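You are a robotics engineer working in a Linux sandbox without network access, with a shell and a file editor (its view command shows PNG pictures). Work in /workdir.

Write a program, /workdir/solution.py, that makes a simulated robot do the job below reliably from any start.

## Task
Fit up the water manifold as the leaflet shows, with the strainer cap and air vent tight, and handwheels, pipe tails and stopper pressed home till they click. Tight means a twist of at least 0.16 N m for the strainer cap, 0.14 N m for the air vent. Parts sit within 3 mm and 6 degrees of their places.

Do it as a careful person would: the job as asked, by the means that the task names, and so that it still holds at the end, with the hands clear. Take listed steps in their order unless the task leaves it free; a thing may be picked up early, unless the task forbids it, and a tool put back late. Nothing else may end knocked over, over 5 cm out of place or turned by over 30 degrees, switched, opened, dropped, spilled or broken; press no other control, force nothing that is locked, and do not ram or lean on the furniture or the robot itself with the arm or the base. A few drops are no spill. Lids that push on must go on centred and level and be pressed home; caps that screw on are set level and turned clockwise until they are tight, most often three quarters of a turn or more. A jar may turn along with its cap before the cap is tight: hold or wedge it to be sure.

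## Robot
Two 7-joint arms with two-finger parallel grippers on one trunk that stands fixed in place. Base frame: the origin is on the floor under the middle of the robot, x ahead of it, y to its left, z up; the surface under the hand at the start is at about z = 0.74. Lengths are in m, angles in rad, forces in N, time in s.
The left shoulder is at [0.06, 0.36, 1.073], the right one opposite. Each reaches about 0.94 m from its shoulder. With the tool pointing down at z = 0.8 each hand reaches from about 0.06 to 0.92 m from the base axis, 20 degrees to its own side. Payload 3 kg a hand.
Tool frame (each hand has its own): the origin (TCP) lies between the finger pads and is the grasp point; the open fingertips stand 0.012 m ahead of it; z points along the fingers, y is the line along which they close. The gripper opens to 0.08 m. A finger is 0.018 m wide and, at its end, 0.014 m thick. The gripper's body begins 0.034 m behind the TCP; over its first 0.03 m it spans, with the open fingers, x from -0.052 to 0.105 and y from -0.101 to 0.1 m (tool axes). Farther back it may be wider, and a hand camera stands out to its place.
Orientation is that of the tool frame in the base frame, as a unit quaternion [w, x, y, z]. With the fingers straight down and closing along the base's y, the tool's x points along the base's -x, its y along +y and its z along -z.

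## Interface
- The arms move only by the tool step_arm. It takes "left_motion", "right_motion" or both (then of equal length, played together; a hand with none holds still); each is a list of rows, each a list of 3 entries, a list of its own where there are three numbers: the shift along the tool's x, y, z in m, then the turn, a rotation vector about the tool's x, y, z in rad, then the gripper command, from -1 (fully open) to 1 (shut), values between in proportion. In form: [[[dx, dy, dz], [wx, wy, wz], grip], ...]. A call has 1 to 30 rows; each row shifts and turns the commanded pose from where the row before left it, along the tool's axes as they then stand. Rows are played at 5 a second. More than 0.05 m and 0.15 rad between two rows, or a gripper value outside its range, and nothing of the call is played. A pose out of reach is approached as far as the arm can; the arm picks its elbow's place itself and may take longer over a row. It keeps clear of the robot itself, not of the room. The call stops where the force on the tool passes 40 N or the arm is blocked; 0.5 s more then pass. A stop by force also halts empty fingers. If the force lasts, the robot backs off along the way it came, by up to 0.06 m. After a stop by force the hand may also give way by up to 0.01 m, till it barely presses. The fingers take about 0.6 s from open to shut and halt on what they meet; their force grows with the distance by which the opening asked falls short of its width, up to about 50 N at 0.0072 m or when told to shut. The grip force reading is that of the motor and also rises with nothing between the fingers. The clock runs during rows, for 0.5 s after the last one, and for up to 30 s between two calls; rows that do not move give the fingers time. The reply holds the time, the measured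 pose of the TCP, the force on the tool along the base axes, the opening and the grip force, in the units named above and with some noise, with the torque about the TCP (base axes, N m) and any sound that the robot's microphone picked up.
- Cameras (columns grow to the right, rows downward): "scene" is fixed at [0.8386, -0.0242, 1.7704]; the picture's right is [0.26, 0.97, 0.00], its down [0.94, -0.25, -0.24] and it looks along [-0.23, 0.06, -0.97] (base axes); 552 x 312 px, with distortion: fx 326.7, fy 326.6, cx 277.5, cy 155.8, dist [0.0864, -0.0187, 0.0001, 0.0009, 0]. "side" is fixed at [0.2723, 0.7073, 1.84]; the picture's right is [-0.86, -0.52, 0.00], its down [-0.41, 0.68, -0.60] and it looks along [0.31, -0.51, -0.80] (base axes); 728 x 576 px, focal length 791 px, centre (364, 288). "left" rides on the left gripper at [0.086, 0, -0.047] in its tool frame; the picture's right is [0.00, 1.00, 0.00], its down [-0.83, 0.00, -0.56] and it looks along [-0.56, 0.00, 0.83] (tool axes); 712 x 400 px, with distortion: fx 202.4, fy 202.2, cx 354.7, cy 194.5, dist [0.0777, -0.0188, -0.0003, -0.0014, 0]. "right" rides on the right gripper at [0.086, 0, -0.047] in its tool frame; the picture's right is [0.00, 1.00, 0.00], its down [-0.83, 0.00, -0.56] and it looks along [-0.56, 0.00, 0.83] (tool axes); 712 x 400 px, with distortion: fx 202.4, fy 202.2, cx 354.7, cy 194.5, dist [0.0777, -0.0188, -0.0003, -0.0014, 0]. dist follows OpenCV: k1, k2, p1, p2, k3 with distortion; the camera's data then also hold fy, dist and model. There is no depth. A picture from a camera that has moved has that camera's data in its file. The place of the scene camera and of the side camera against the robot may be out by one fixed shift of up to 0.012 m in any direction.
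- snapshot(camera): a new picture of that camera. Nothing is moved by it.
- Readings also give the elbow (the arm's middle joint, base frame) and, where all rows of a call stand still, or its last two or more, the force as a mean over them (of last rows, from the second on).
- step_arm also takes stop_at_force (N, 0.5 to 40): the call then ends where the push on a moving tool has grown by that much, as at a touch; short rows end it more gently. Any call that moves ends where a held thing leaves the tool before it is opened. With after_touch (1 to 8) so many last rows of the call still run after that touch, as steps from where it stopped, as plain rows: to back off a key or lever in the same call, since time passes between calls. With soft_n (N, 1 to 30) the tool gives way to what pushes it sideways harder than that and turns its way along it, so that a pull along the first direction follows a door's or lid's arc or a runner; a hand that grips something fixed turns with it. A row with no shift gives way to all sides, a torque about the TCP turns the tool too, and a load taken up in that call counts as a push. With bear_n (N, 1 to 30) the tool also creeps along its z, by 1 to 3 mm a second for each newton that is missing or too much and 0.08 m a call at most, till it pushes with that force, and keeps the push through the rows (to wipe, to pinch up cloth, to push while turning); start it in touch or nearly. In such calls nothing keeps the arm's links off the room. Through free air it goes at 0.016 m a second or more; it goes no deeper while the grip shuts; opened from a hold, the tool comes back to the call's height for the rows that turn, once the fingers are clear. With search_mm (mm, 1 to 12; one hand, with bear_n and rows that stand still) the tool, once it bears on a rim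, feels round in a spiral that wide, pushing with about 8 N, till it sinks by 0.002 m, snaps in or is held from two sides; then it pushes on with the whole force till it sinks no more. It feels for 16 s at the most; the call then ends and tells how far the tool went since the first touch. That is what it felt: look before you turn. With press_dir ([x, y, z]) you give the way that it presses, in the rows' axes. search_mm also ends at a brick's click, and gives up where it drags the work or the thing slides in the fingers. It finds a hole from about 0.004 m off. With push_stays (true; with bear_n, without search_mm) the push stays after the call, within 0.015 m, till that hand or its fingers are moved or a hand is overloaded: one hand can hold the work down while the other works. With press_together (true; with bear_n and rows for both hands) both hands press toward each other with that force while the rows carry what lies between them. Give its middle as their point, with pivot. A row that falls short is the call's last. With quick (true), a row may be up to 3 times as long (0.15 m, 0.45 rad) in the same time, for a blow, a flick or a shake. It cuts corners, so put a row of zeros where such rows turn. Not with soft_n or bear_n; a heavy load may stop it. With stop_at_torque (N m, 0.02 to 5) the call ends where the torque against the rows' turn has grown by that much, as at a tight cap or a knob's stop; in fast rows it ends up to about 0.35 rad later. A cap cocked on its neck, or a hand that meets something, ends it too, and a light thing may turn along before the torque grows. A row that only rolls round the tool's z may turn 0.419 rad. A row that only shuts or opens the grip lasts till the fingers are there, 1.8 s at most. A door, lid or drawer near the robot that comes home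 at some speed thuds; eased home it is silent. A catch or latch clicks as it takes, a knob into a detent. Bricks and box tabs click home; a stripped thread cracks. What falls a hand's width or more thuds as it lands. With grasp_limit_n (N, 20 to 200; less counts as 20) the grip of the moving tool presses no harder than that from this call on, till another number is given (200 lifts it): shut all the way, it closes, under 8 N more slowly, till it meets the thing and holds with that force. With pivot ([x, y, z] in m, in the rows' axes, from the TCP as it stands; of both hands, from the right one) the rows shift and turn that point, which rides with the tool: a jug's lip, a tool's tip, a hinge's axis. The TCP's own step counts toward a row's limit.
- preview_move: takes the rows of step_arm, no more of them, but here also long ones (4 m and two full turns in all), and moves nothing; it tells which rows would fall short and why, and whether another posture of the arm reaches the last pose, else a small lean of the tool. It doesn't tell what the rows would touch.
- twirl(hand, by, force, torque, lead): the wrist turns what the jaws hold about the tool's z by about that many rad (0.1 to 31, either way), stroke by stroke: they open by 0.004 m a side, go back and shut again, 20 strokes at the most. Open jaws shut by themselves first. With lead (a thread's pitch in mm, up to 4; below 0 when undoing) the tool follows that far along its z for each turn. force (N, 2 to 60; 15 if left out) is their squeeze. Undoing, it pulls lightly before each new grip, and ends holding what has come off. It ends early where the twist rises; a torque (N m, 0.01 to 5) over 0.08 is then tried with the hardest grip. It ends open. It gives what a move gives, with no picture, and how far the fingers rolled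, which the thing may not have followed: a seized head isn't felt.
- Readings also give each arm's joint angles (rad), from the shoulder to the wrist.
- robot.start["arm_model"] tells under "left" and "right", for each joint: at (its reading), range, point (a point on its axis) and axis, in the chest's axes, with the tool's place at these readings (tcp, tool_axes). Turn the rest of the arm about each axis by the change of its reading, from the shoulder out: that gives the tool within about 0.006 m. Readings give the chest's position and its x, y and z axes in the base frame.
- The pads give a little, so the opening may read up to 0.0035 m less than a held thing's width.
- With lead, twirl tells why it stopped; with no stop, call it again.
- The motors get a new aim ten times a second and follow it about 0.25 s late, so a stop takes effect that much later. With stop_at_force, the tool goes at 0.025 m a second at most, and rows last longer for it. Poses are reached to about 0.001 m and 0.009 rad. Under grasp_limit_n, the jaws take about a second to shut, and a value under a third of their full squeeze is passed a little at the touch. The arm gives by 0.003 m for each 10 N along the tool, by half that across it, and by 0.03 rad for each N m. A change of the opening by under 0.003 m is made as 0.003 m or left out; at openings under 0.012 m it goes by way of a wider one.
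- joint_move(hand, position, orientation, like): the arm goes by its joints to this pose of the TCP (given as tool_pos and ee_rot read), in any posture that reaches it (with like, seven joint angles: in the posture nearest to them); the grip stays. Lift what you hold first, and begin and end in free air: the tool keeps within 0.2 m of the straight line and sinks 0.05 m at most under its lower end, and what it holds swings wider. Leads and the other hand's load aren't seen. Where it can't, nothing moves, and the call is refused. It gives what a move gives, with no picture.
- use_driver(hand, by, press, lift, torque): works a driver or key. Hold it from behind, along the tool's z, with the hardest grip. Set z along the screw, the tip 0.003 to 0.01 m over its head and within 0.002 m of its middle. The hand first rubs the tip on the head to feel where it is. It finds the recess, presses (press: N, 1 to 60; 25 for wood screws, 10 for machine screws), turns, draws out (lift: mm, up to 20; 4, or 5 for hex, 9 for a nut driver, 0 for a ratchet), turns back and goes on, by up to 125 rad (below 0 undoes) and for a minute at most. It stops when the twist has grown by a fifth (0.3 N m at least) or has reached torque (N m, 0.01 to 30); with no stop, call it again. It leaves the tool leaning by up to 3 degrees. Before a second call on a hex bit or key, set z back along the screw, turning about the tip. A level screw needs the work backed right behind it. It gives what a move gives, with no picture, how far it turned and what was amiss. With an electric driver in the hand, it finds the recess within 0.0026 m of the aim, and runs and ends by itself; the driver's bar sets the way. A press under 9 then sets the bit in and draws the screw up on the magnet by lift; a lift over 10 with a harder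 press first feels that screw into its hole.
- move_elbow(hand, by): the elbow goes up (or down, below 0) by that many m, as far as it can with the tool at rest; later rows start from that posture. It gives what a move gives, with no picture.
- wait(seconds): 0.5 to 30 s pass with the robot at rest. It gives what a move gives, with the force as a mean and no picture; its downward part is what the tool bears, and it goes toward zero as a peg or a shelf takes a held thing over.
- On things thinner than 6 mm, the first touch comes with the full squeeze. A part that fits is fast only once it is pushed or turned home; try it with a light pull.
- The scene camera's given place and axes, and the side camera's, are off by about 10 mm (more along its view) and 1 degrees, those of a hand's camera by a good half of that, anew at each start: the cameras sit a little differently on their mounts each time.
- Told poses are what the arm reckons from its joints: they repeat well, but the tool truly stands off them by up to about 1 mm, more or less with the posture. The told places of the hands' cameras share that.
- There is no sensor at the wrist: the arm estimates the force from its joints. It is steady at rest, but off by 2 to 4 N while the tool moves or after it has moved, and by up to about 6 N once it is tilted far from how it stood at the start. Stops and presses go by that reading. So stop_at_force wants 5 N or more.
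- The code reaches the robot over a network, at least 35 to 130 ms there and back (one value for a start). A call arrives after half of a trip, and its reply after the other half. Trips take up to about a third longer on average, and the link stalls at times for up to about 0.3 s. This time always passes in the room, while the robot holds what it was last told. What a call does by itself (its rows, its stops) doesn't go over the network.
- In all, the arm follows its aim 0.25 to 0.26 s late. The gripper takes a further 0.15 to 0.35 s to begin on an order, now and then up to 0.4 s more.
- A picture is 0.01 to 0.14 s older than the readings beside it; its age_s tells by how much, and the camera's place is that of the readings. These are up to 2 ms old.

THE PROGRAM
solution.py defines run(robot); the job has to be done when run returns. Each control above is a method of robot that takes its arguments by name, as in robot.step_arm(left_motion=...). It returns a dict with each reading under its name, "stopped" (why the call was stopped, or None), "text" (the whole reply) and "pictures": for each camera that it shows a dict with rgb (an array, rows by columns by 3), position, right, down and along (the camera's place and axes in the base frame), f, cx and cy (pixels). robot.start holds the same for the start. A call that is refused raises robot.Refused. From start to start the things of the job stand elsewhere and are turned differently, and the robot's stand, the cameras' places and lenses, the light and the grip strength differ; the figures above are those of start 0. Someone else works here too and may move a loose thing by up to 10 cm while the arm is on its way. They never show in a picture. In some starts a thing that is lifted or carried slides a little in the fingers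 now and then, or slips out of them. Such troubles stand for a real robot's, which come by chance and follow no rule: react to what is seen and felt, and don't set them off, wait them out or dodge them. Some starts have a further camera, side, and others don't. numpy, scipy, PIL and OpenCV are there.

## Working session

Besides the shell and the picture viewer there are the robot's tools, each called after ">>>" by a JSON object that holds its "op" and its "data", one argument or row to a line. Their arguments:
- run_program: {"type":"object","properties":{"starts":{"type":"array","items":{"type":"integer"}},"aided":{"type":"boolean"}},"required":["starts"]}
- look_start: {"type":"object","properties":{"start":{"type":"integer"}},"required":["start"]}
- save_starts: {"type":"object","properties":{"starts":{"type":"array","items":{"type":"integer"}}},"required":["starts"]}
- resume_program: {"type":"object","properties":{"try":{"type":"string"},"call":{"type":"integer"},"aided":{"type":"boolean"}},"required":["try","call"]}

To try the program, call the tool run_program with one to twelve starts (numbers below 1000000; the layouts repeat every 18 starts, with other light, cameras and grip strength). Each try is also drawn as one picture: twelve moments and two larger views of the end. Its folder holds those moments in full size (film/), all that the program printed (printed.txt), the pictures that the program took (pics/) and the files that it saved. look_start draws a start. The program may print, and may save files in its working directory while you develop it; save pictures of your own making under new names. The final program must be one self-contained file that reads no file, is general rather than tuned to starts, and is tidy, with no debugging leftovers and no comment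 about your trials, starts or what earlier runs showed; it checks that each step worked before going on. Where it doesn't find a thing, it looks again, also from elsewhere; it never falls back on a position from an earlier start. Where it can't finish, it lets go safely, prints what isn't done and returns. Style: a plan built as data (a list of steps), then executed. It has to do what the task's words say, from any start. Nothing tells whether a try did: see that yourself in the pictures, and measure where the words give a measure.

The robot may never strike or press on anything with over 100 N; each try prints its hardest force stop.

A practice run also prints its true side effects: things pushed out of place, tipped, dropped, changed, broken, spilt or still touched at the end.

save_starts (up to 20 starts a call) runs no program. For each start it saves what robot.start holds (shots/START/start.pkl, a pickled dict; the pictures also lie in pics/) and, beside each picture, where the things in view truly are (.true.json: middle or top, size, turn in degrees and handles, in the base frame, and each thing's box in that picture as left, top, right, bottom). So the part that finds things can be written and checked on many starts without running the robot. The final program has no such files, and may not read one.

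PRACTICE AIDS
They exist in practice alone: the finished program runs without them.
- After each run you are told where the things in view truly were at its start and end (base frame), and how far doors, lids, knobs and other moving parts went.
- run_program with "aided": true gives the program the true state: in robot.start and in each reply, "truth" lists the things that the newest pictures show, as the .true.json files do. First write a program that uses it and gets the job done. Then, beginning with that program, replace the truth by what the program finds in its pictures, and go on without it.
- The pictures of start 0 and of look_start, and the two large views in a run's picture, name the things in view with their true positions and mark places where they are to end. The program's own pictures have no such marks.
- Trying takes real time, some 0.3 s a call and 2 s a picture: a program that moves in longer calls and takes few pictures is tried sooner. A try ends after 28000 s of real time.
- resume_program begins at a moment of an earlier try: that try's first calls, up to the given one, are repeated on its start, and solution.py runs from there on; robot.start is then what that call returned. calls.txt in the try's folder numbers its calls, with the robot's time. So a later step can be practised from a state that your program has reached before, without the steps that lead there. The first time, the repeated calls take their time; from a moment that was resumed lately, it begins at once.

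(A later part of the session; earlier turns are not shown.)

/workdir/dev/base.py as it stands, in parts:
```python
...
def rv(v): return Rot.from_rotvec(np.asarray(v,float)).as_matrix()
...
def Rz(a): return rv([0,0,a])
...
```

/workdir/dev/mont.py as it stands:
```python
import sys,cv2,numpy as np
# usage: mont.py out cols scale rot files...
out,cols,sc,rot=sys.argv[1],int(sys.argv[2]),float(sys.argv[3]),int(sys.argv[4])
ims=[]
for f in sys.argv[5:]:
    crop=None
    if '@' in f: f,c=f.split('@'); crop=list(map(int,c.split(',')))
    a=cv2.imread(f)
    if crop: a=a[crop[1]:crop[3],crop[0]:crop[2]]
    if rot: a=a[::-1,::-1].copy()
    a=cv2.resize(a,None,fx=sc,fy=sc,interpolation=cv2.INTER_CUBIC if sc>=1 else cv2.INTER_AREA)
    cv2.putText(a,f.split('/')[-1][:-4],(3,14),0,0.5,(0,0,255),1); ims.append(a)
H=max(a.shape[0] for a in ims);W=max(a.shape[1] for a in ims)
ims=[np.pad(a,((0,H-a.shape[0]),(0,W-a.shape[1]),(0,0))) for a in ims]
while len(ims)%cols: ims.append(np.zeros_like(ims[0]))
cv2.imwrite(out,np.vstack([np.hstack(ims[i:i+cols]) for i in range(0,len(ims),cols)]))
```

>>> {"op": "run_program", "data": {
  "starts": [6]
}}

```text
start 6: the program ran to its end; ended at 157 s after 122 calls; force stops 0; side effects: none; picture: runs/003_start6/film.png
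truly, at the start (base frame, m): water manifold middle [0.623, -0.066, 0.776], turned -90.0 degrees; strainer middle [0.664, 0.319, 0.776], turned -31.0 degrees; strainer cap middle [0.763, 0.245, 0.763], turned -144.0 degrees; air vent middle [0.824, 0.19, 0.762], turned 98.0 degrees; handwheel middle [0.822, 0.439, 0.753], turned -42.0 degrees; pipe tail middle [0.681, -0.479, 0.798], turned -82.0 degrees; handwheel middle [0.753, 0.319, 0.761], turned -125.0 degrees; pipe tail middle [0.582, -0.363, 0.798], turned -82.0 degrees; handwheel middle [0.567, 0.235, 0.753], turned 2.0 degrees; pipe tail middle [0.662, -0.351, 0.798], turned -82.0 degrees; handwheel middle [0.656, 0.274, 0.761], turned -103.0 degrees; blanking stopper middle [0.722, -0.411, 0.759], turned -169.0 degrees; valve parts board middle [0.714, 0.265, 0.744], turned -93.0 degrees; pipe board middle [0.67, -0.41, 0.752], turned -82.0 degrees
truly, at the end (base frame, m): water manifold middle [0.623, -0.066, 0.776], turned -90.0 degrees; strainer middle [0.664, 0.319, 0.776], turned -31.0 degrees; strainer cap middle [0.763, 0.245, 0.763], turned -144.0 degrees; air vent middle [0.824, 0.19, 0.762], turned 98.0 degrees; handwheel middle [0.822, 0.439, 0.753], turned -42.0 degrees; pipe tail middle [0.681, -0.479, 0.798], turned -82.0 degrees; handwheel middle [0.753, 0.319, 0.761], turned -125.0 degrees; pipe tail middle [0.582, -0.363, 0.798], turned -82.0 degrees; handwheel middle [0.567, 0.235, 0.753], turned 2.0 degrees; pipe tail middle [0.662, -0.351, 0.798], turned -82.0 degrees; handwheel middle [0.656, 0.274, 0.761], turned -103.0 degrees; blanking stopper middle [0.722, -0.411, 0.759], turned -169.0 degrees; valve parts board middle [0.714, 0.265, 0.744], turned -93.0 degrees; pipe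 board middle [0.67, -0.41, 0.752], turned -82.0 degrees
86 ] err [1.3 0.3 0.1] [0.34 0.11 0.  ] t 94.0 F [1.1, -0.5, -2.0] []
left go [0.623 0.034 0.95 ] err [-0.1  1.   0.3] [ 0.32 -0.16 -0.08] t 97.2 F [0.5, -0.5, -1.6] []
left go [0.567 0.235 0.8  ] err [0.6 0.4 0. ] [-0.11 -0.11  0.23] t 100.2 F [0.4, -0.5, -0.1] []
left go [0.567 0.235 0.8  ] err [-0.1 -0.3 -0.6] [-0.08  0.08  0.4 ] t 103.4 F [1.5, -1.0, -0.9] []
left go [0.567 0.235 0.8  ] err [ 0.7  0.3 -0.3] [-0.1   0.31 -0.33] t 106.5 F [1.2, -2.6, -0.3] []
left go [0.664 0.319 0.83 ] err [-0.3 -0.8  0.8] [-0.11  0.11  0.23] t 108.3 F [0.7, -0.3, -1.2] []
left go [0.664 0.319 0.83 ] err [ 0.3 -0.3 -0.3] [ 0.25 -0.28  0.04] t 110.4 F [1.0, -1.4, -1.3] []
left go [0.664 0.319 0.83 ] err [ 0.2  0.5 -0.4] [-0.09  0.18 -0.07] t 113.6 F [1.7, 0.1, -1.5] []
left go [0.763 0.245 0.83 ] err [-0.4  0.5 -0.3] [ 0.29  0.1  -0.43] t 115.0 F [0.9, -1.5, -2.7] []
left go [0.763 0.245 0.82 ] err [ 0.  -1.1 -0.1] [ 0.08 -0.27 -0.14] t 118.2 F [-0.2, -1.7, -0.6] []
left go [0.824 0.19  0.81 ] err [-0.1  0.5  0.4] [0.02 0.24 0.23] t 119.6 F [1.3, 0.5, -0.9] []
left go [0.824 0.19  0.81 ] err [0.2 0.9 0.2] [-0.23 -0.12  0.25] t 122.4 F [1.8, -0.2, -0.8] []
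left go [0.824 0.19  0.85 ] err [-0.1 -0.1  0. ] [ 0.2  -0.1  -0.35] t 124.6 F [0.8, -1.3, -0.7] []
left go [0.822 0.439 0.84 ] err [0.9 0.  1.1] [ 0.11 -0.11  0.  ] t 126.7 F [0.8, -0.5, -0.1] []
left go [0.822 0.439 0.79 ] err [-1.  -0.3 -0.2] [0.   0.   0.23] t 128.0 F [0.9, -0.8, -2.2] []
left go [0.822 0.439 0.79 ] err [0.3 0.5 0. ] [-0.4   0.31  0.25] t 129.9 F [1.2, -3.1, 0.2] []
left go [0.6 0.3 1.1] err [-0.7  0.4  0.1] [ 0.   -0.57 -0.23] t 132.9 F [-0.4, -0.6, -0.9] []
right go [ 0.55 -0.22  1.12] err [-1.2 -0.9  0.1] [-0.08  0.26 -0.32] t 136.9 F [0.4, 1.3, 0.5] []
left go [0.55 0.12 0.98] err [-1.8  0.   0.4] [0. 0. 0.] t 138.6 F [1.9, 0.0, -1.9] []
left go [0.55 0.12 0.98] err [ 0.4 -0.3  0.4] [0.15 0.06 0.28] t 140.6 F [2.4, 0.6, -2.0] []
left go [0.55 0.12 0.98] err [ 0.2  0.5 -0.5] [ 0.24  0.08 -0.08] t 142.5 F [3.1, -0.8, -1.9] []
left go [0.55 0.12 0.98] err [-0.4 -0.1 -0.3] [-0.17 -0.19  0.18] t 144.6 F [0.0, 1.4, 0.0] []
left go [0.55 0.12 0.98] err [ 0.5 -0.2  0. ] [ 0.23 -0.11  0.11] t 146.7 F [0.8, -1.9, -1.5] []
left go [0.55 0.12 1.  ] err [0.2 0.  1.3] [-0.16 -0.   -0.16] t 149.9 F [0.5, -1.1, -2.3] []
left go [0.55 0.   1.03] err [ 0.4 -0.2  0.2] [-0.17 -0.17  0.4 ] t 152.9 F [-2.7, 0.2, -0.4] []
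left go [0.55 0.3  1.1 ] err [ 1.1  0.5 -0.4] [ 0.11  0.34 -0.11] t 156.9 F [1.5, -1.7, -2.0] []
```

```bash
cd /workdir; head -c 1500 runs/003_start6/printed.txt; echo; grep -E "err \[.*[0-9]{2}\.[0-9].*\] \[" runs/003_start6/printed.txt | grep -vE "err \[[-0-9. ]{0,16}\]" | head; cat > dev/pk.py <<'EOF'
import sys,glob,pickle,cv2,os
for d in sys.argv[1:]:
    os.makedirs(d+'/v',exist_ok=True)
    for f in sorted(glob.glob(d+'/v*.pkl')):
        p=pickle.load(open(f,'rb')); cv2.imwrite(d+'/v/'+os.path.basename(f)[1:-4]+'.png',p['rgb'][...,::-1])
EOF
python3 dev/pk.py runs/003_start6; ls runs/003_start6/v | tr '\n' ' '; python3 dev/mont.py tmp/a.png 3 0.93 1 runs/003_start6/v/*hand.png;  python3 dev/mont.py tmp/b.png 3 0.93 1 runs/003_start6/v/*man.png
```

```text
left hand would fall short: row 1 (row 1: the arm is stretched; short by 0.227 m and 0.0 rad; no clear posture reaches the last pose from here)
{'stopped': None, 'text': 'every row is in reach', 'every row is in reach': '', 'pictures': {}}
right go [ 0.5  -0.45  1.05] err [-0.4  0.5 -0.1] [-0.11 -0.11  0.  ] t 1.9 F [-0.1, 0.5, 2.0] []
left go [0.5  0.22 0.95] err [-0.9  0.1 -0.2] [-0.11  0.    0.  ] t 3.4 F [0.4, 0.1, -1.1] []
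left go [0.5  0.22 0.92] err [1.3 0.1 1.4] [0.11 0.02 0.03] t 5.0 F [1.4, -0.5, -1.9] []
left go [0.5  0.22 0.92] err [-0.5  1.  -1.5] [-0.06 -0.13 -0.42] t 7.5 F [0.8, -0.8, -1.2] []
left go [0.5  0.22 0.9 ] err [-0.3 -1.   0.6] [0.24 0.07 0.17] t 9.2 F [1.6, -0.8, -1.7] []
left go [0.5  0.22 0.92] err [ 0.4 -0.3  0. ] [-0.03 -0.07  0.41] t 13.7 F [-0.5, -0.6, -1.5] []
left go [0.5  0.22 0.9 ] err [ 0.6  0.  -0.2] [-0.24 -0.09 -0.43] t 15.2 F [0.4, -2.1, -0.7] []
left go [0.5  0.22 0.92] err [-0.9  0.1  0.2] [ 0.06  0.3  -0.2 ] t 18.0 F [0.8, 0.5, -1.1] []
left go [0.5  0.22 0.92] err [-0.2  0.5  0.1] [-0.18 -0.34 -0.07] t 20.2 F [0.9, 0.0, -2.0] []
left go [0.5  0.45 1.05] err [ 1.5 -1.7 -0.2] [-0.23  0.11  0.23] t 23.0 F [0.4, 0.0, -1.5] []
right go [ 0.48 -0.3   0.95] err [ 0.6  0.  -0.3] [0.11 0.   0.11] t 24.6 F [-1.2, 0.6, 1.0] []
right go [ 0.48 -0.3   0.92] err [-0.6 -0.4  1.1] [-0.22  0.13 -0.06] t 26.2 F [-0.5, 0.3, 2.2] []
right go [ 0.48 -0.3   0.92] err [-0.2 -0.1 -1.1] [-0.08  0.03 -0.17] t 28.8 F [0.7, -0.4, -1.1] []
right go [ 0.48 -0.
000_left_cal.png 001_left_cal.png 002_left_cal.png 003_left_cal.png 004_left_cal.png 005_left_cal.png 006_left_cal.png 007_left_cal.png 008_right_cal.png 009_right_cal.png 010_right_cal.png 011_right_cal.png 012_right_cal.png 013_right_cal.png 014_right_cal.png 015_right_cal.png 016_right_man.png 017_right_man.png 018_right_man.png 019_right_man.png 020_right_man.png 021_right_man.png 022_right_man.png 023_right_man.png 024_right_man.png 025_right_man.png 026_right_pb.png 027_right_pb.png 028_right_pb.png 029_right_pb.png 030_left_man.png 031_left_man.png 032_left_man.png 033_left_man.png 034_left_part.png 035_left_part.png 036_left_part.png 037_left_part.png 038_left_part.png 039_left_part.png 040_left_part.png 041_left_part.png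 042_left_part.png 043_left_part.png 044_left_part.png 045_left_part.png 046_left_part.png 047_left_part.png 048_right_hand.png 049_right_hand.png 050_right_hand.png 051_right_hand.png 052_right_hand.png 053_right_hand.png 
```

View /workdir/tmp/a.png

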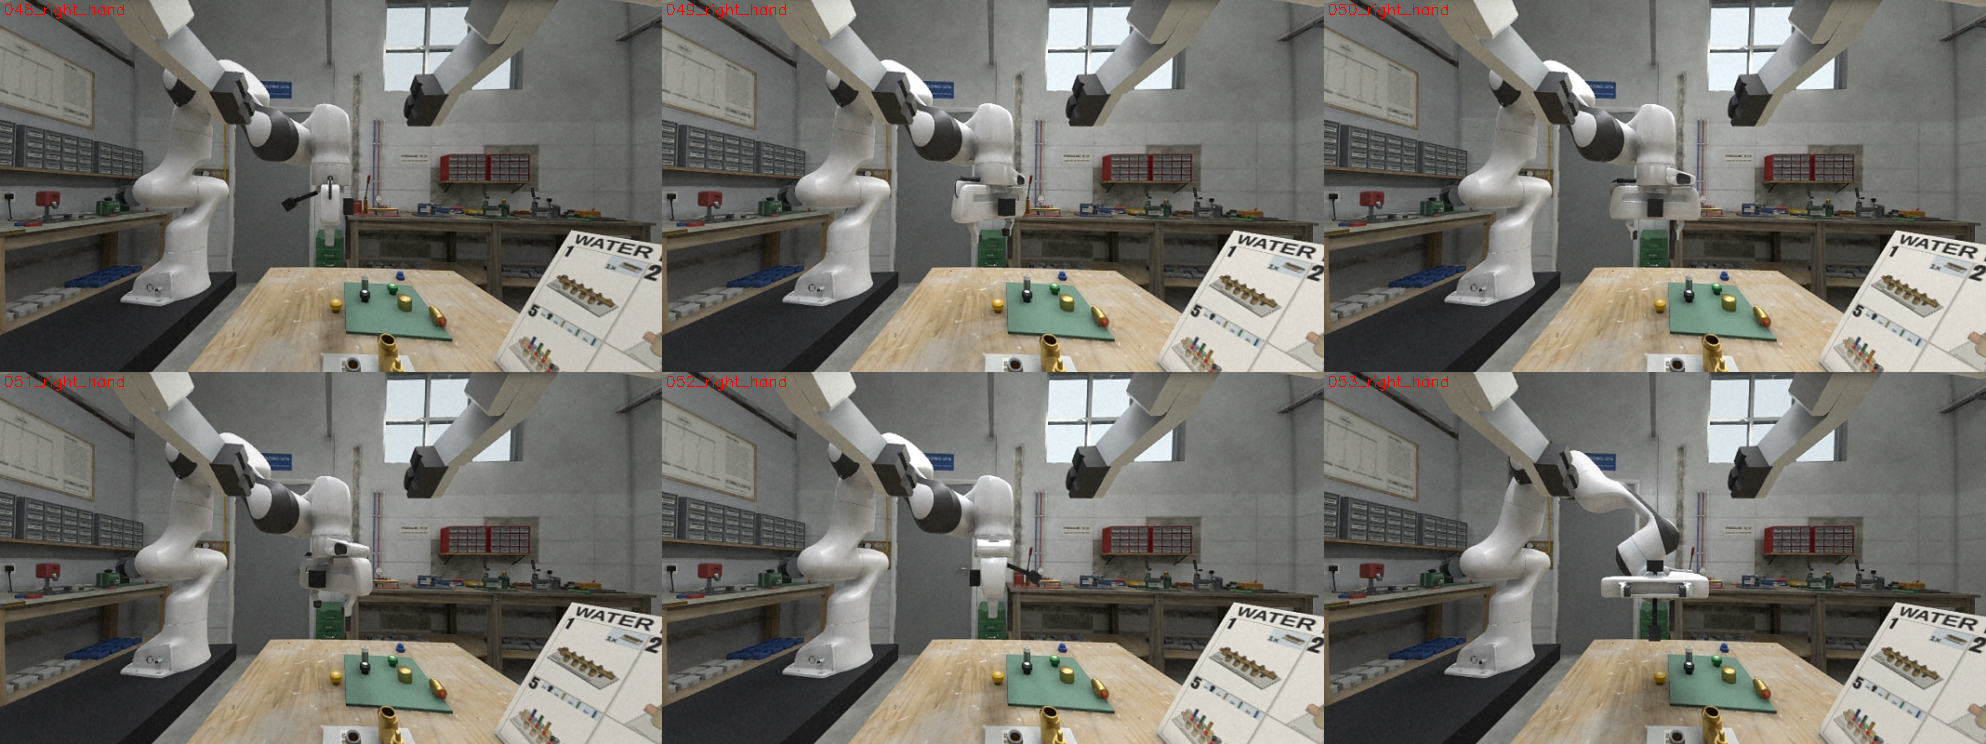

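View /workdir/tmp/b.png

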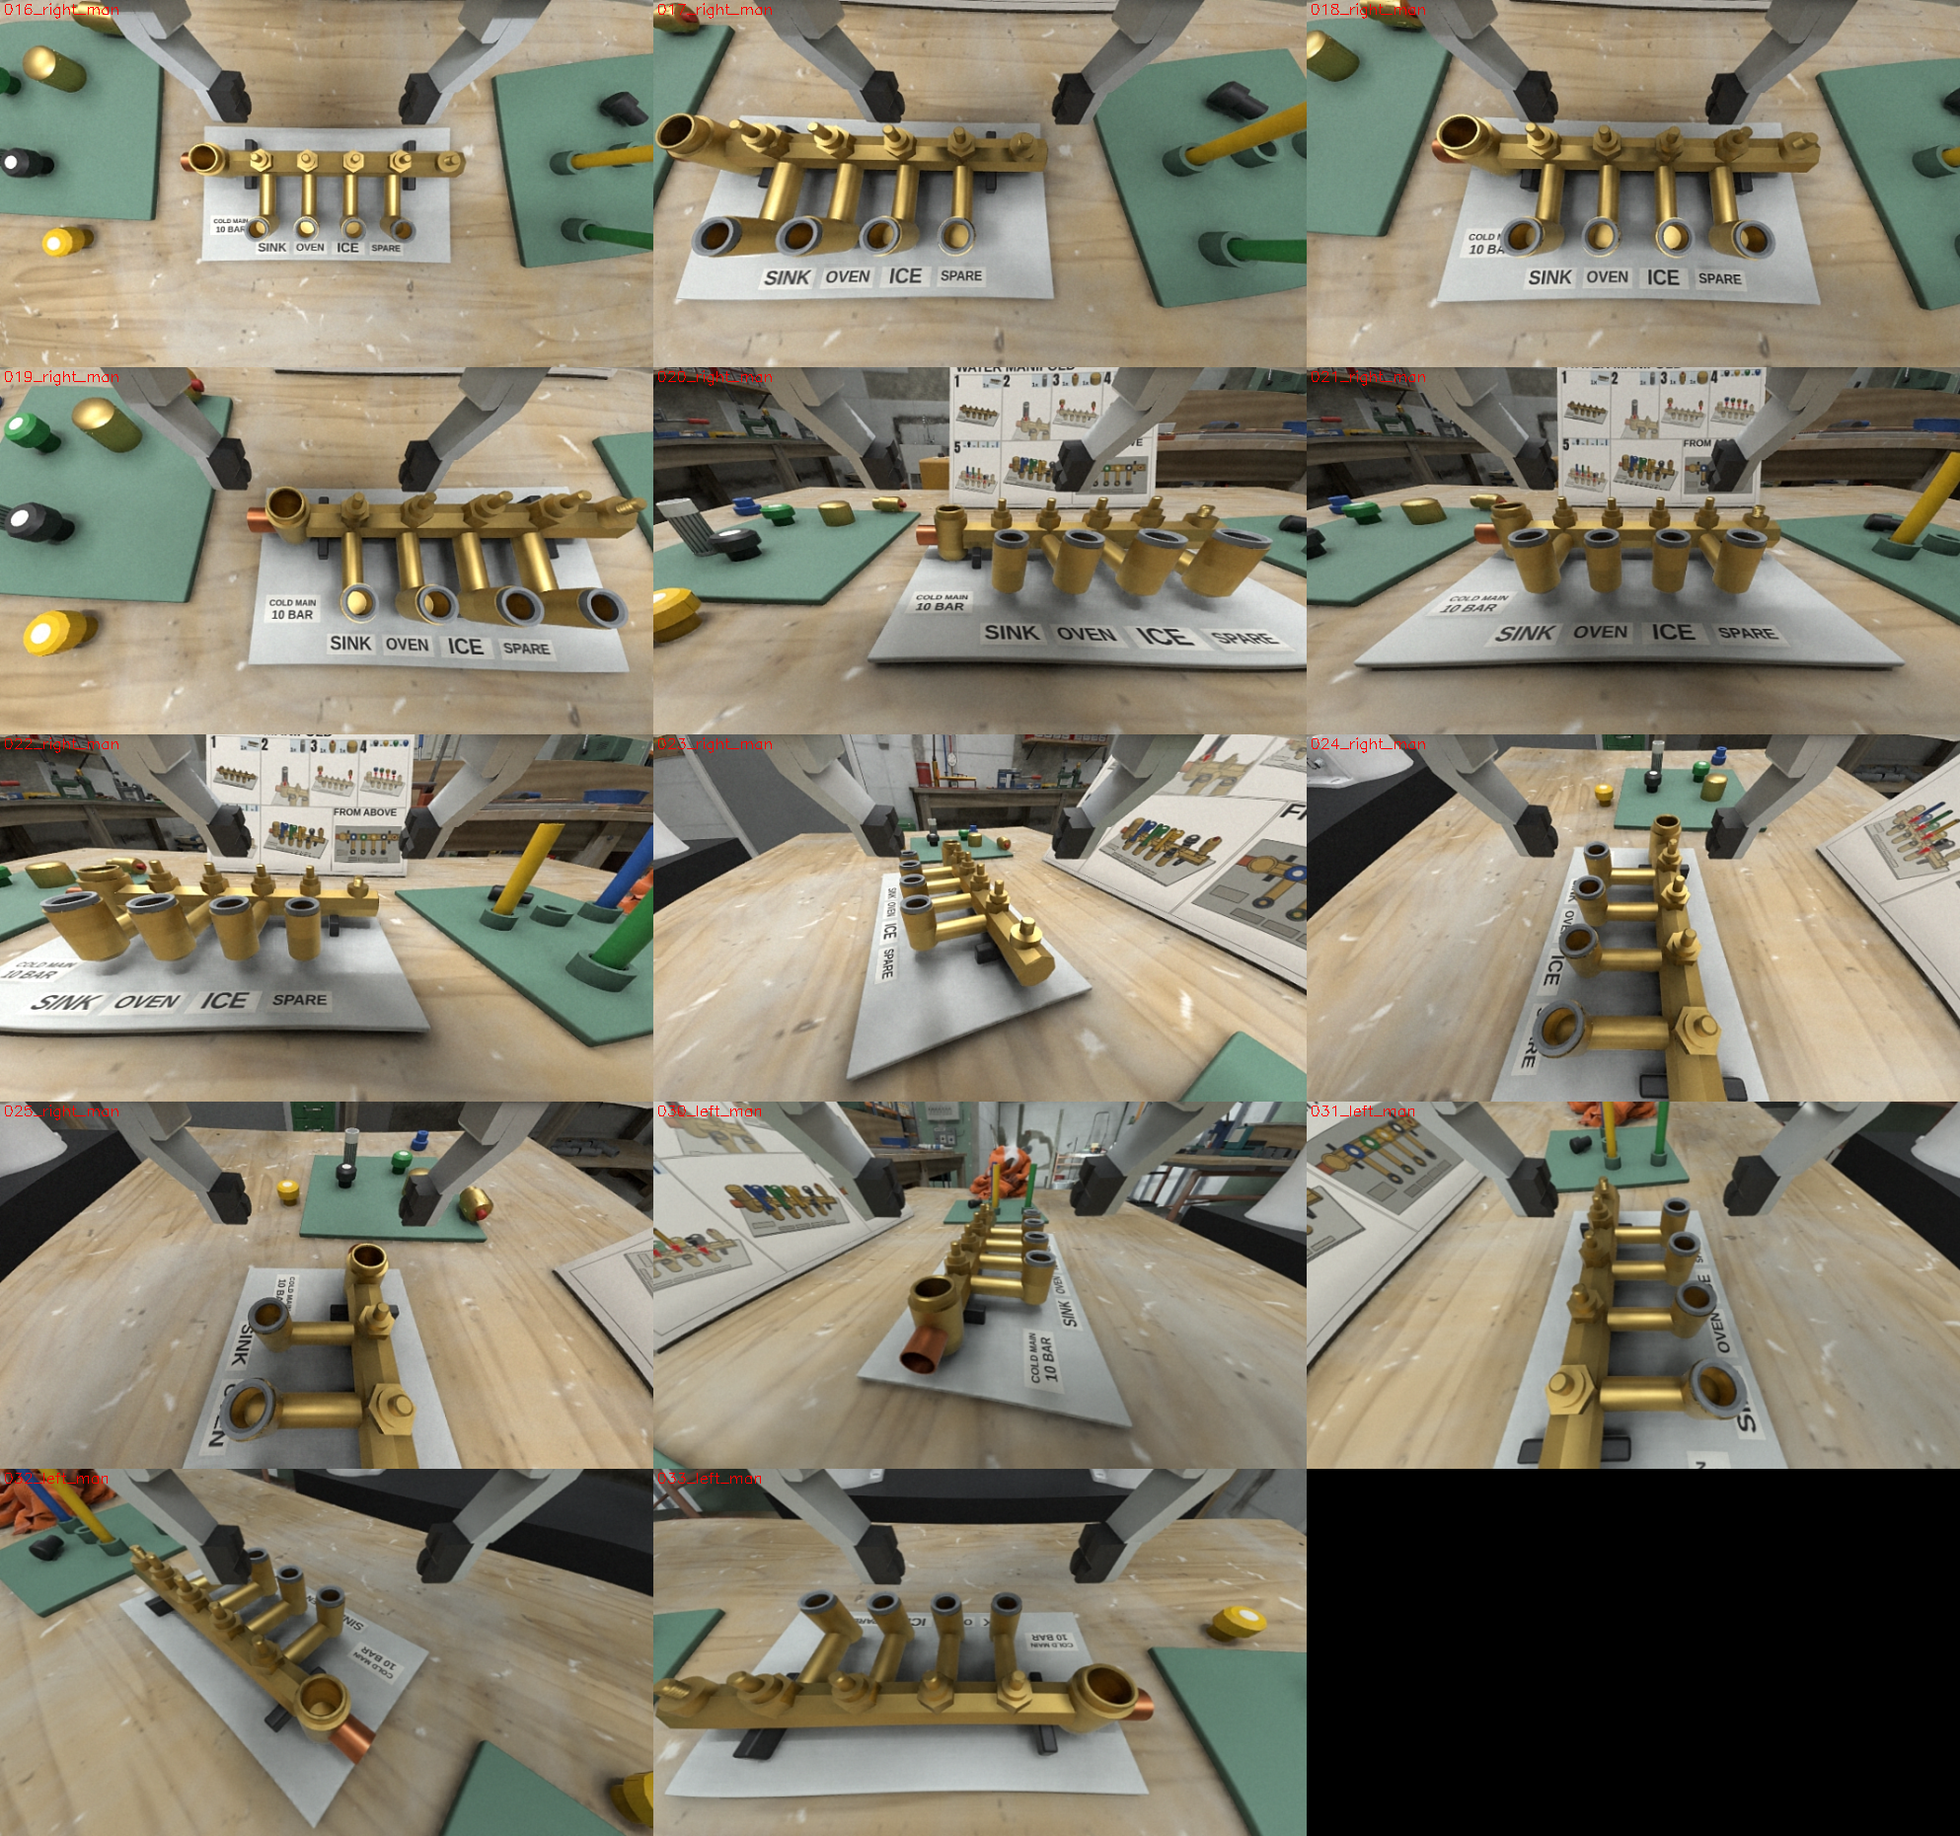

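```bash
cd /workdir; V=runs/003_start6/v; C=@230,60,480,300; python3 dev/mont.py tmp/a.png 5 1.6 1 $(for f in $V/*part.png $V/027*.png; do echo $f$C; done)
```

```text
(no output)
```

View /workdir/tmp/a.png

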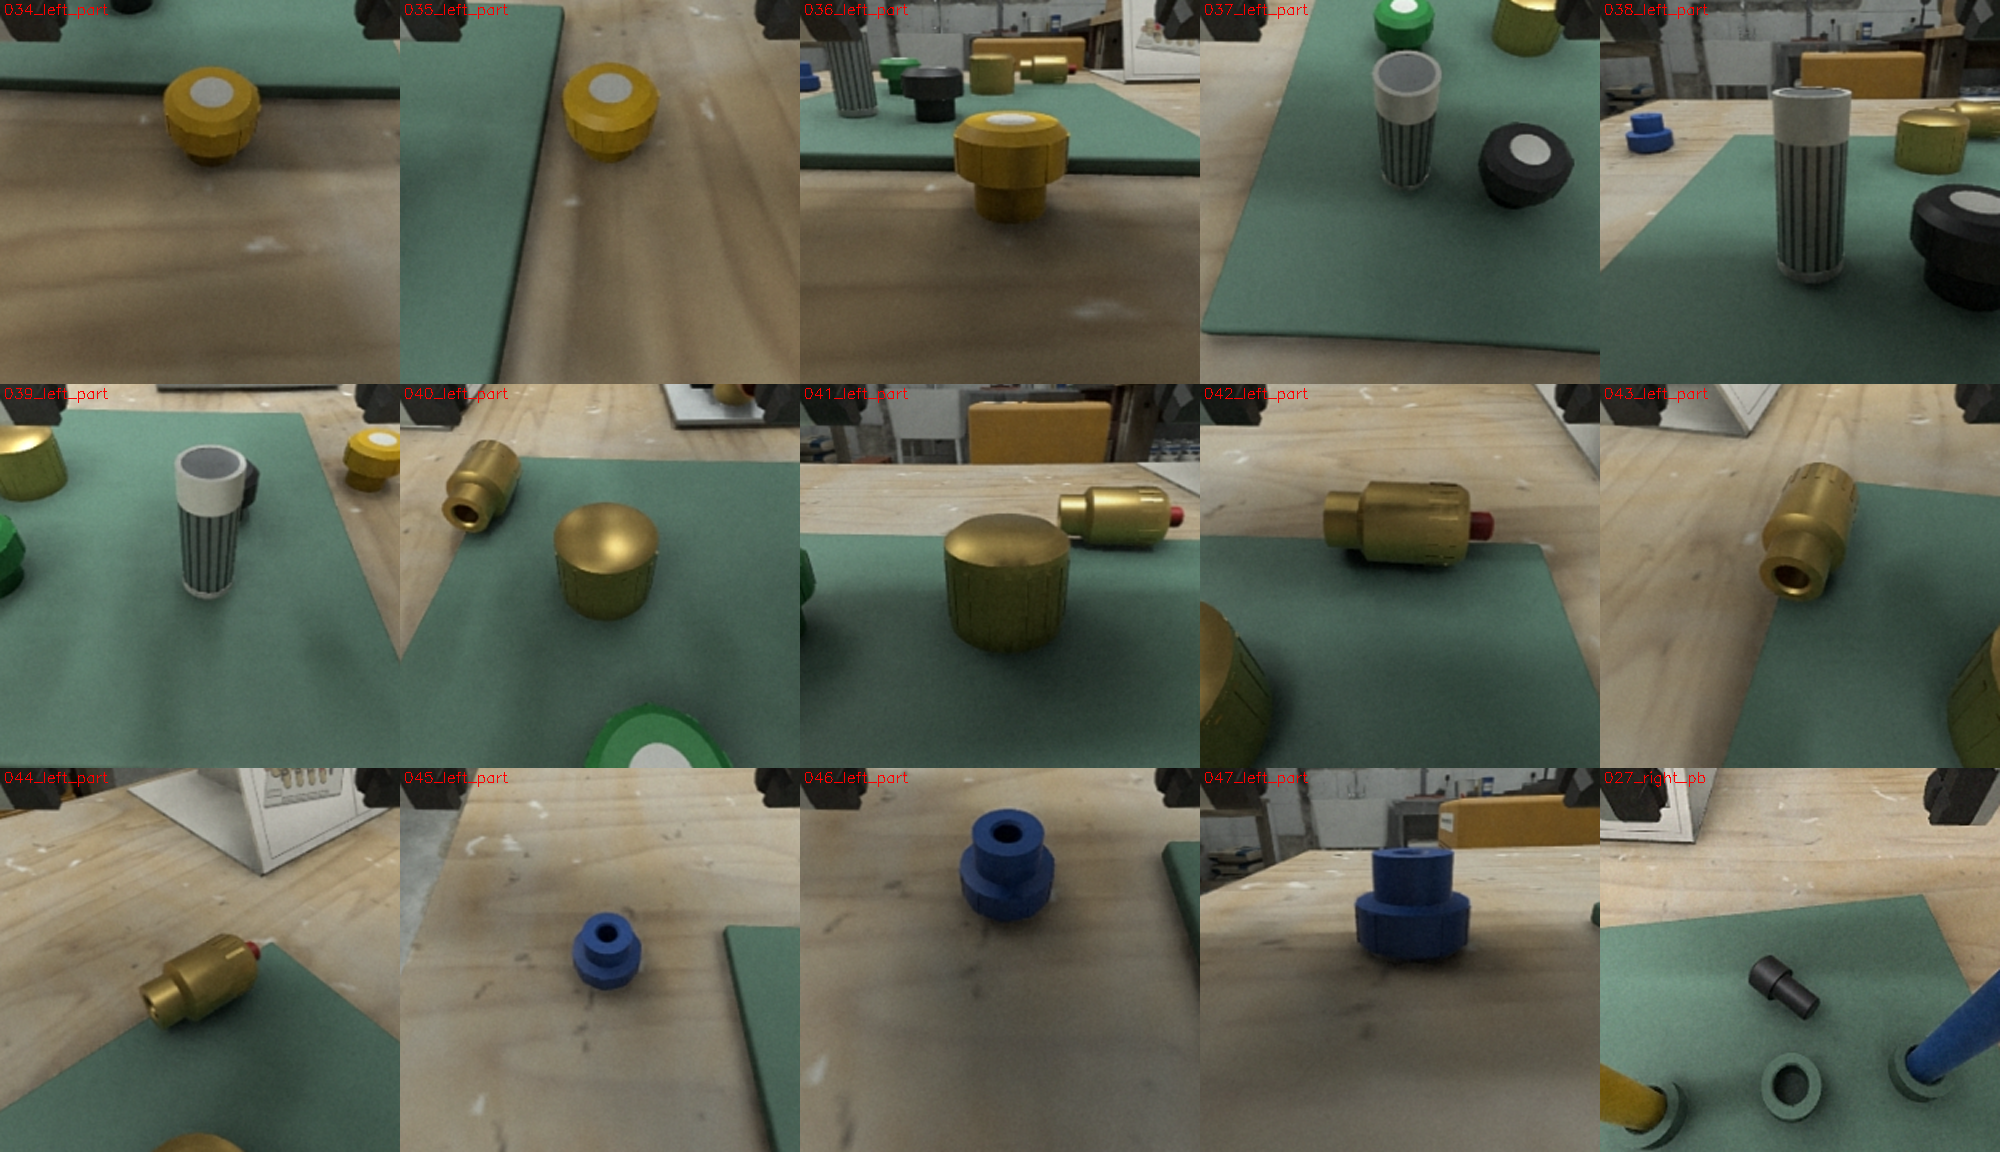

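```bash
cd /workdir; cat > dev/cal0.py <<'EOF'
import sys; sys.path.insert(0,'dev')
from base import *
import glob
from scipy.optimize import least_squares
np.set_printoptions(precision=3,suppress=True,linewidth=200)
TABLE=0.74
class V:
    def __init__(s,f):
        d=pickle.load(open(f,'rb')); s.d=d; s.name=f.split('/')[-1][1:-4]; s.h='left' if 'left' in s.name else 'right'
        s.rgb=d['rgb']; s.p0=np.array(d['position'],float); U,_,Vt=np.linalg.svd(np.array([d['right'],d['down'],d['along']]).T); s.R0=U@Vt
        s.K=np.array([d['f'],d['fy'],d['cx'],d['cy']]); s.dist=np.array(d['dist']); s.p=s.p0; s.R=s.R0
    def setc(s,c): s.p=s.p0+s.R0@c[:3]; s.R=s.R0@rv(c[3:6])
    def proj(s,P):
        X=(P-s.p)@s.R; z=np.maximum(X[...,2],1e-3); x=X[...,0]/z; y=X[...,1]/z; r2=np.minimum(x*x+y*y,4.2); k1,k2,p1,p2,_=s.dist
        g=1+k1*r2+k2*r2*r2
        return np.stack([s.K[0]*(x*g+2*p1*x*y+p2*(r2+2*x*x))+s.K[2], s.K[1]*(y*g+p1*(r2+2*y*y)+2*p2*x*y)+s.K[3]],-1)
    def ray(s,uv):
        xd=(uv[...,0]-s.K[2])/s.K[0]; yd=(uv[...,1]-s.K[3])/s.K[1]; x,y=xd,yd; k1,k2,p1,p2,_=s.dist
        for _ in range(12):
            r2=x*x+y*y; g=1+k1*r2+k2*r2*r2
            x,y=(xd-2*p1*x*y-p2*(r2+2*x*x))/g,(yd-p1*(r2+2*y*y)-2*p2*x*y)/g
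        return np.stack([x,y,np.ones_like(x)],-1)
    def hit(s,uv,z=TABLE):
        d=s.ray(uv)@s.R.T; return s.p+d*((z-s.p[2])/d[...,2])[...,None]
def ortho(v,res=0.001):
    X,Y=np.meshgrid(np.arange(0.25,1.0,res),np.arange(-0.7,0.7,res),indexing='ij'); P=np.stack([X,Y,np.full_like(X,TABLE)],-1)
    uv=v.proj(P).astype(np.float32); D=np.linalg.norm(P-v.p,axis=-1)
    ok=(uv[...,0]>20)&(uv[...,0]<692)&(uv[...,1]>3)&(uv[...,1]<396)&(((P-v.p)@v.R)[...,2]>0.5*D)&((v.p[2]-TABLE)>0.55*D)&~((uv[...,1]>250)&(abs(uv[...,0]-355)>50))
    rgb=cv2.remap(v.rgb,uv[...,0],uv[...,1],cv2.INTER_LINEAR).astype(np.float32)
    g=np.log(rgb.mean(-1)+10); ok&=(rgb[...,0]>rgb[...,1])&(rgb[...,2]>0.4*rgb[...,0])&(rgb[...,2]<0.9*rgb[...,0])|(cv2.blur(((rgb[...,0]>rgb[...,1])&(rgb[...,2]>0.4*rgb[...,0])&(rgb[...,2]<0.9*rgb[...,0])).astype(np.float32),(15,15))>0.6)&ok
    b=cv2.GaussianBlur(g,(0,0),1.0)-cv2.GaussianBlur(g,(0,0),5)
    return b,cv2.erode(ok.astype(np.uint8),np.ones((31,31),np.uint8))
def matches(vs,S):
    O=[ortho(v) for v in vs]; out=[]; W=12
    for i in range(len(vs)):
        pts=cv2.goodFeaturesToTrack(O[i][0],60,0.02,20,mask=O[i][1],blockSize=9)
        if pts is None: continue
        for c,r in pts.reshape(-1,2).astype(int):
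            if min(r,c)<W+S or r>=750-W-S or c>=1400-W-S: continue
            t=O[i][0][r-W:r+W+1,c-W:c+W+1]
            for j in range(len(vs)):
                if j==i or not O[j][1][r,c]: continue
                m=cv2.matchTemplate(O[j][0][r-W-S:r+W+S+1,c-W-S:c+W+S+1],t,cv2.TM_CCOEFF_NORMED); _,mx,_,(b,a)=cv2.minMaxLoc(m)
                if mx<0.8 or min(a,b)==0 or max(a,b)==2*S: continue
                da=0.5*(m[a-1,b]-m[a+1,b])/(m[a-1,b]-2*mx+m[a+1,b]); db=0.5*(m[a,b-1]-m[a,b+1])/(m[a,b-1]-2*mx+m[a,b+1])
                P=np.array([0.25+r*0.001,-0.7+c*0.001,TABLE]); Q=P+[(a-S+da)*0.001,(b-S+db)*0.001,0]
                out.append((i,j,vs[i].ray(vs[i].proj(P)),vs[j].ray(vs[j].proj(Q))))
    return out
def solve(vs,M,x,perview=False,freez=False):
    I=np.array([m[0] for m in M]);J=np.array([m[1] for m in M]);A=np.array([m[2] for m in M]);B=np.array([m[3] for m in M]); n=len(vs)
    def res(x):
        for k,v in enumerate(vs):
            v.setc(x[:6] if v.h=='left' else x[6:12])
            if perview: v.p=v.p+x[13+6*k:16+6*k]; v.R=rv(x[16+6*k:19+6*k])@v.R
        R=np.array([v.R for v in vs]);p=np.array([v.p for v in vs]); z=TABLE+x[12]
        def hit(I,A):
            d=np.einsum('nij,nj->ni',R[I],A); return p[I,:2]+d[:,:2]*((z-p[I,2])/d[:,2])[:,None]
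        e=(hit(I,A)-hit(J,B)).ravel()/0.0004
        res.e=e*0.4
        e=np.sign(e)*np.sqrt(np.log1p(e*e))
        return np.r_[e,x[:12]/0.01,x[12]/(0.003 if freez else 1e-5),x[13:]/np.tile([.0003]*3+[.001]*3,n)] if perview else np.r_[e,x[:12]/0.01,x[12]/(0.003 if freez else 1e-5)]
    r=least_squares(res,x,x_scale=1e-3,max_nfev=30); res(r.x)
    print(len(M),'med',np.median(abs(res.e)).round(3),'L',r.x[:3]*1000,np.degrees(r.x[3:6]),'R',r.x[6:9]*1000,np.degrees(r.x[9:12]),'z',round(r.x[12]*1000,2))
    return r.x
if __name__=='__main__':
    allv=[V(f) for f in sorted(glob.glob('runs/003_start6/v*.pkl'))]
    vs=[v for v in allv if 'cal' in v.name]
    x=solve(vs,matches(vs,25),np.zeros(13)); M=matches(vs,5); x=solve(vs,M,x); M=matches(vs,4); x=solve(vs,M,x)
    solve(vs,M,x,freez=True)
    y=solve(vs,M,np.r_[x,np.zeros(6*len(vs))],True)
    print(np.c_[y[13:].reshape(-1,6)[:,:3]*1000,np.degrees(y[13:].reshape(-1,6)[:,3:])])
    np.save('tmp/cal6.npy',x)
EOF
time python3 dev/cal0.py
```

```text
3025 med 0.18 L [4.01  0.013 7.313] [-0.105 -0.132  0.294] R [-0.762 -0.888 -2.873] [-0.527 -0.374 -0.477] z -0.02
3049 med 0.163 L [ 4.003 -0.008  7.319] [-0.111 -0.131  0.29 ] R [-0.757 -0.892 -2.844] [-0.528 -0.374 -0.478] z -0.03
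3043 med 0.165 L [ 4.012 -0.005  7.321] [-0.11  -0.133  0.289] R [-0.746 -0.894 -2.856] [-0.529 -0.376 -0.479] z -0.03
3043 med 0.157 L [ 3.818 -0.194  7.261] [-0.125 -0.088  0.301] R [-0.505 -1.019 -2.893] [-0.527 -0.428 -0.498] z -0.42
3043 med 0.096 L [ 3.628 -0.185  6.705] [-0.18  -0.037  0.259] R [-0.471 -0.773 -2.671] [-0.519 -0.421 -0.406] z 0.0
[[-0.124 -0.025  0.128 -0.002 -0.024 -0.008]
 [ 0.216 -0.06   0.016 -0.014  0.04   0.001]
 [-0.037 -0.007 -0.203 -0.039 -0.003 -0.007]
 [-0.041  0.155  0.028  0.014 -0.043  0.012]
 [-0.009  0.06   0.189  0.026  0.012 -0.012]
 [ 0.035 -0.074  0.011 -0.011 -0.031 -0.007]
 [-0.046 -0.246 -0.096 -0.005 -0.014  0.023]
 [-0.161  0.12   0.063  0.047 -0.017  0.002]
 [ 0.024  0.102 -0.255 -0.007 -0.034 -0.023]
 [ 0.103 -0.08   0.059  0.032  0.019  0.006]
 [-0.051  0.184  0.038 -0.015 -0.04   0.016]
 [ 0.146 -0.153 -0.097  0.008 -0.056 -0.051]
 [ 0.09  -0.054  0.02   0.073  0.026 -0.022]
 [-0.115  0.176  0.11   0.001 -0.002  0.027]
 [ 0.072  0.108 -0.263  0.03   0.03  -0.004]
 [-0.103 -0.207  0.068  0.034 -0.072 -0.013]]
real	0m14.758s
user	0m15.159s
sys	0m1.873s
```

```bash
cd /workdir; cat > dev/geo0.py <<'EOF'
from cal0 import *
from scipy.optimize import minimize
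from scipy.ndimage import map_coordinates
allv=[V(f) for f in sorted(glob.glob('runs/003_start6/v*.pkl'))]
x=np.load('tmp/cal6.npy')
for v in allv: v.setc(x[:6] if v.h=='left' else x[6:12])
VV={int(v.name[:3]):v for v in allv}
O=np.array([0.623,-0.066,0.74]); A=Rz(-np.pi/2)
def W(P): return O+np.asarray(P)@A.T
def plane(v,o,e1,e2,r1,r2,res,grid=10):
    a,b=np.meshgrid(np.arange(r1[0],r1[1],res),np.arange(r2[1],r2[0],-res))
    P=np.array(o)+(a[...,None]*np.array(e1)+b[...,None]*np.array(e2))/1000
    uv=v.proj(P).astype(np.float32); im=cv2.remap(v.rgb,uv[...,0],uv[...,1],cv2.INTER_CUBIC)[...,::-1].copy()
    im=(255*(im/255.)**0.75).astype(np.uint8)
    for t in np.arange(np.ceil(r1[0]/grid)*grid,r1[1],grid):
        c=int(round((t-r1[0])/res)); im[::3,min(c,im.shape[1]-1)]=(255,0,255); cv2.putText(im,str(int(t)),(c-8,10),0,0.33,(255,255,0),1)
    for t in np.arange(np.ceil(r2[0]/grid)*grid,r2[1],grid):
        r=int(round((r2[1]-t)/res)); im[min(r,im.shape[0]-1),::3]=(255,0,255); cv2.putText(im,str(int(t)),(0,r+3),0,0.33,(255,255,0),1)
    return im
if __name__=='__main__':
    ex,ey,ez=A.T
    a=plane(VV[16],W([0,0,0.004]),ex,ey,(-175,175),(-100,100),0.25)
    b=plane(VV[16],W([0,0,0.070]),ex,ey,(-175,175),(-60,65),0.25)
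    cv2.imwrite('tmp/a.png',np.vstack([a,b]))
EOF
PYTHONPATH=dev python3 dev/geo0.py
```

```text
Traceback (most recent call last):
  File "/workdir/dev/geo0.py", line 1, in <module>
    from cal0 import *
  File "/workdir/dev/cal0.py", line 2, in <module>
    from base import *
  File "/workdir/dev/base.py", line 2, in <module>
    import numpy as np, cv2
ModuleNotFoundError: No module named 'cv2'
```

View /workdir/tmp/a.png

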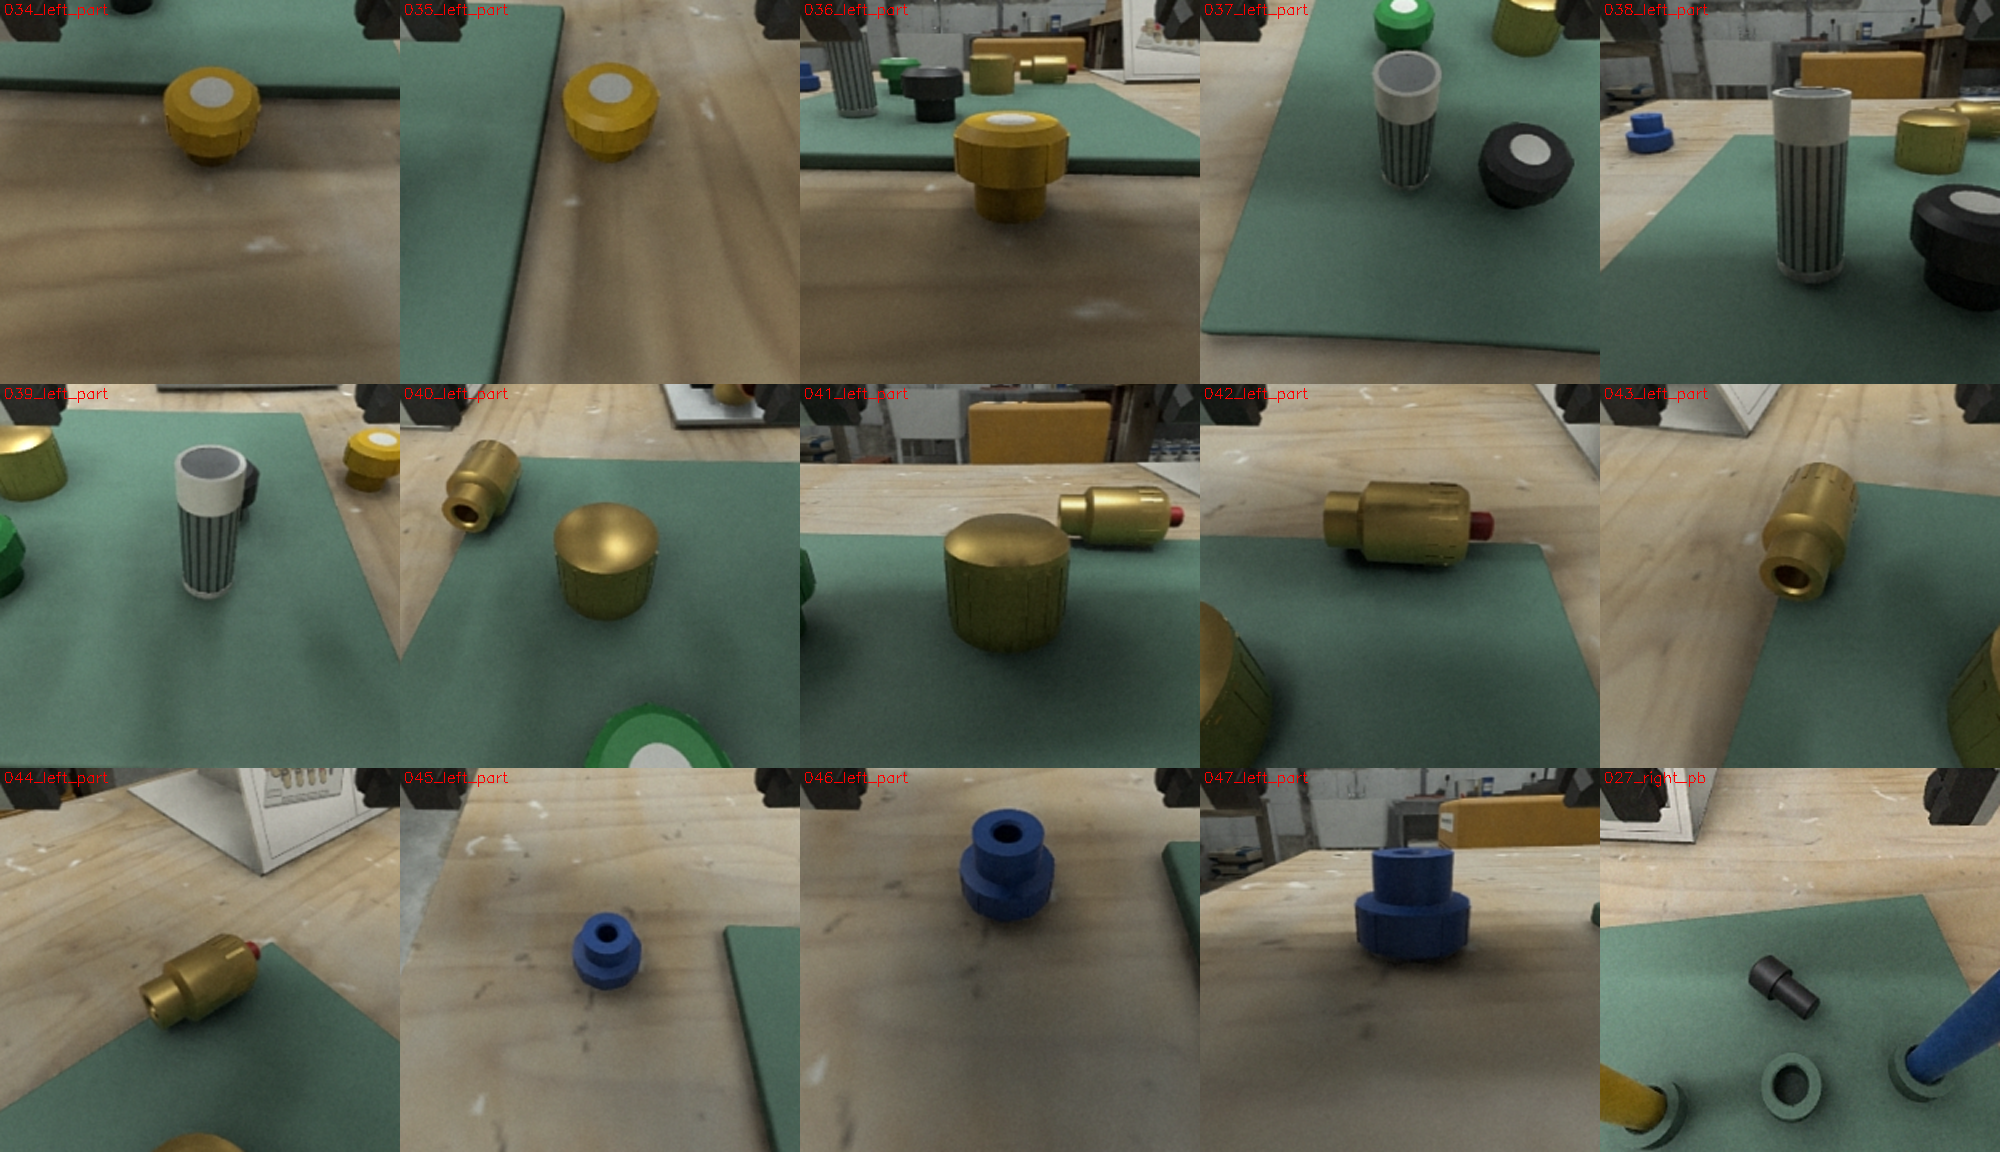

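```bash
cd /workdir; python3 dev/geo0.py
```

```text
(no output)
```

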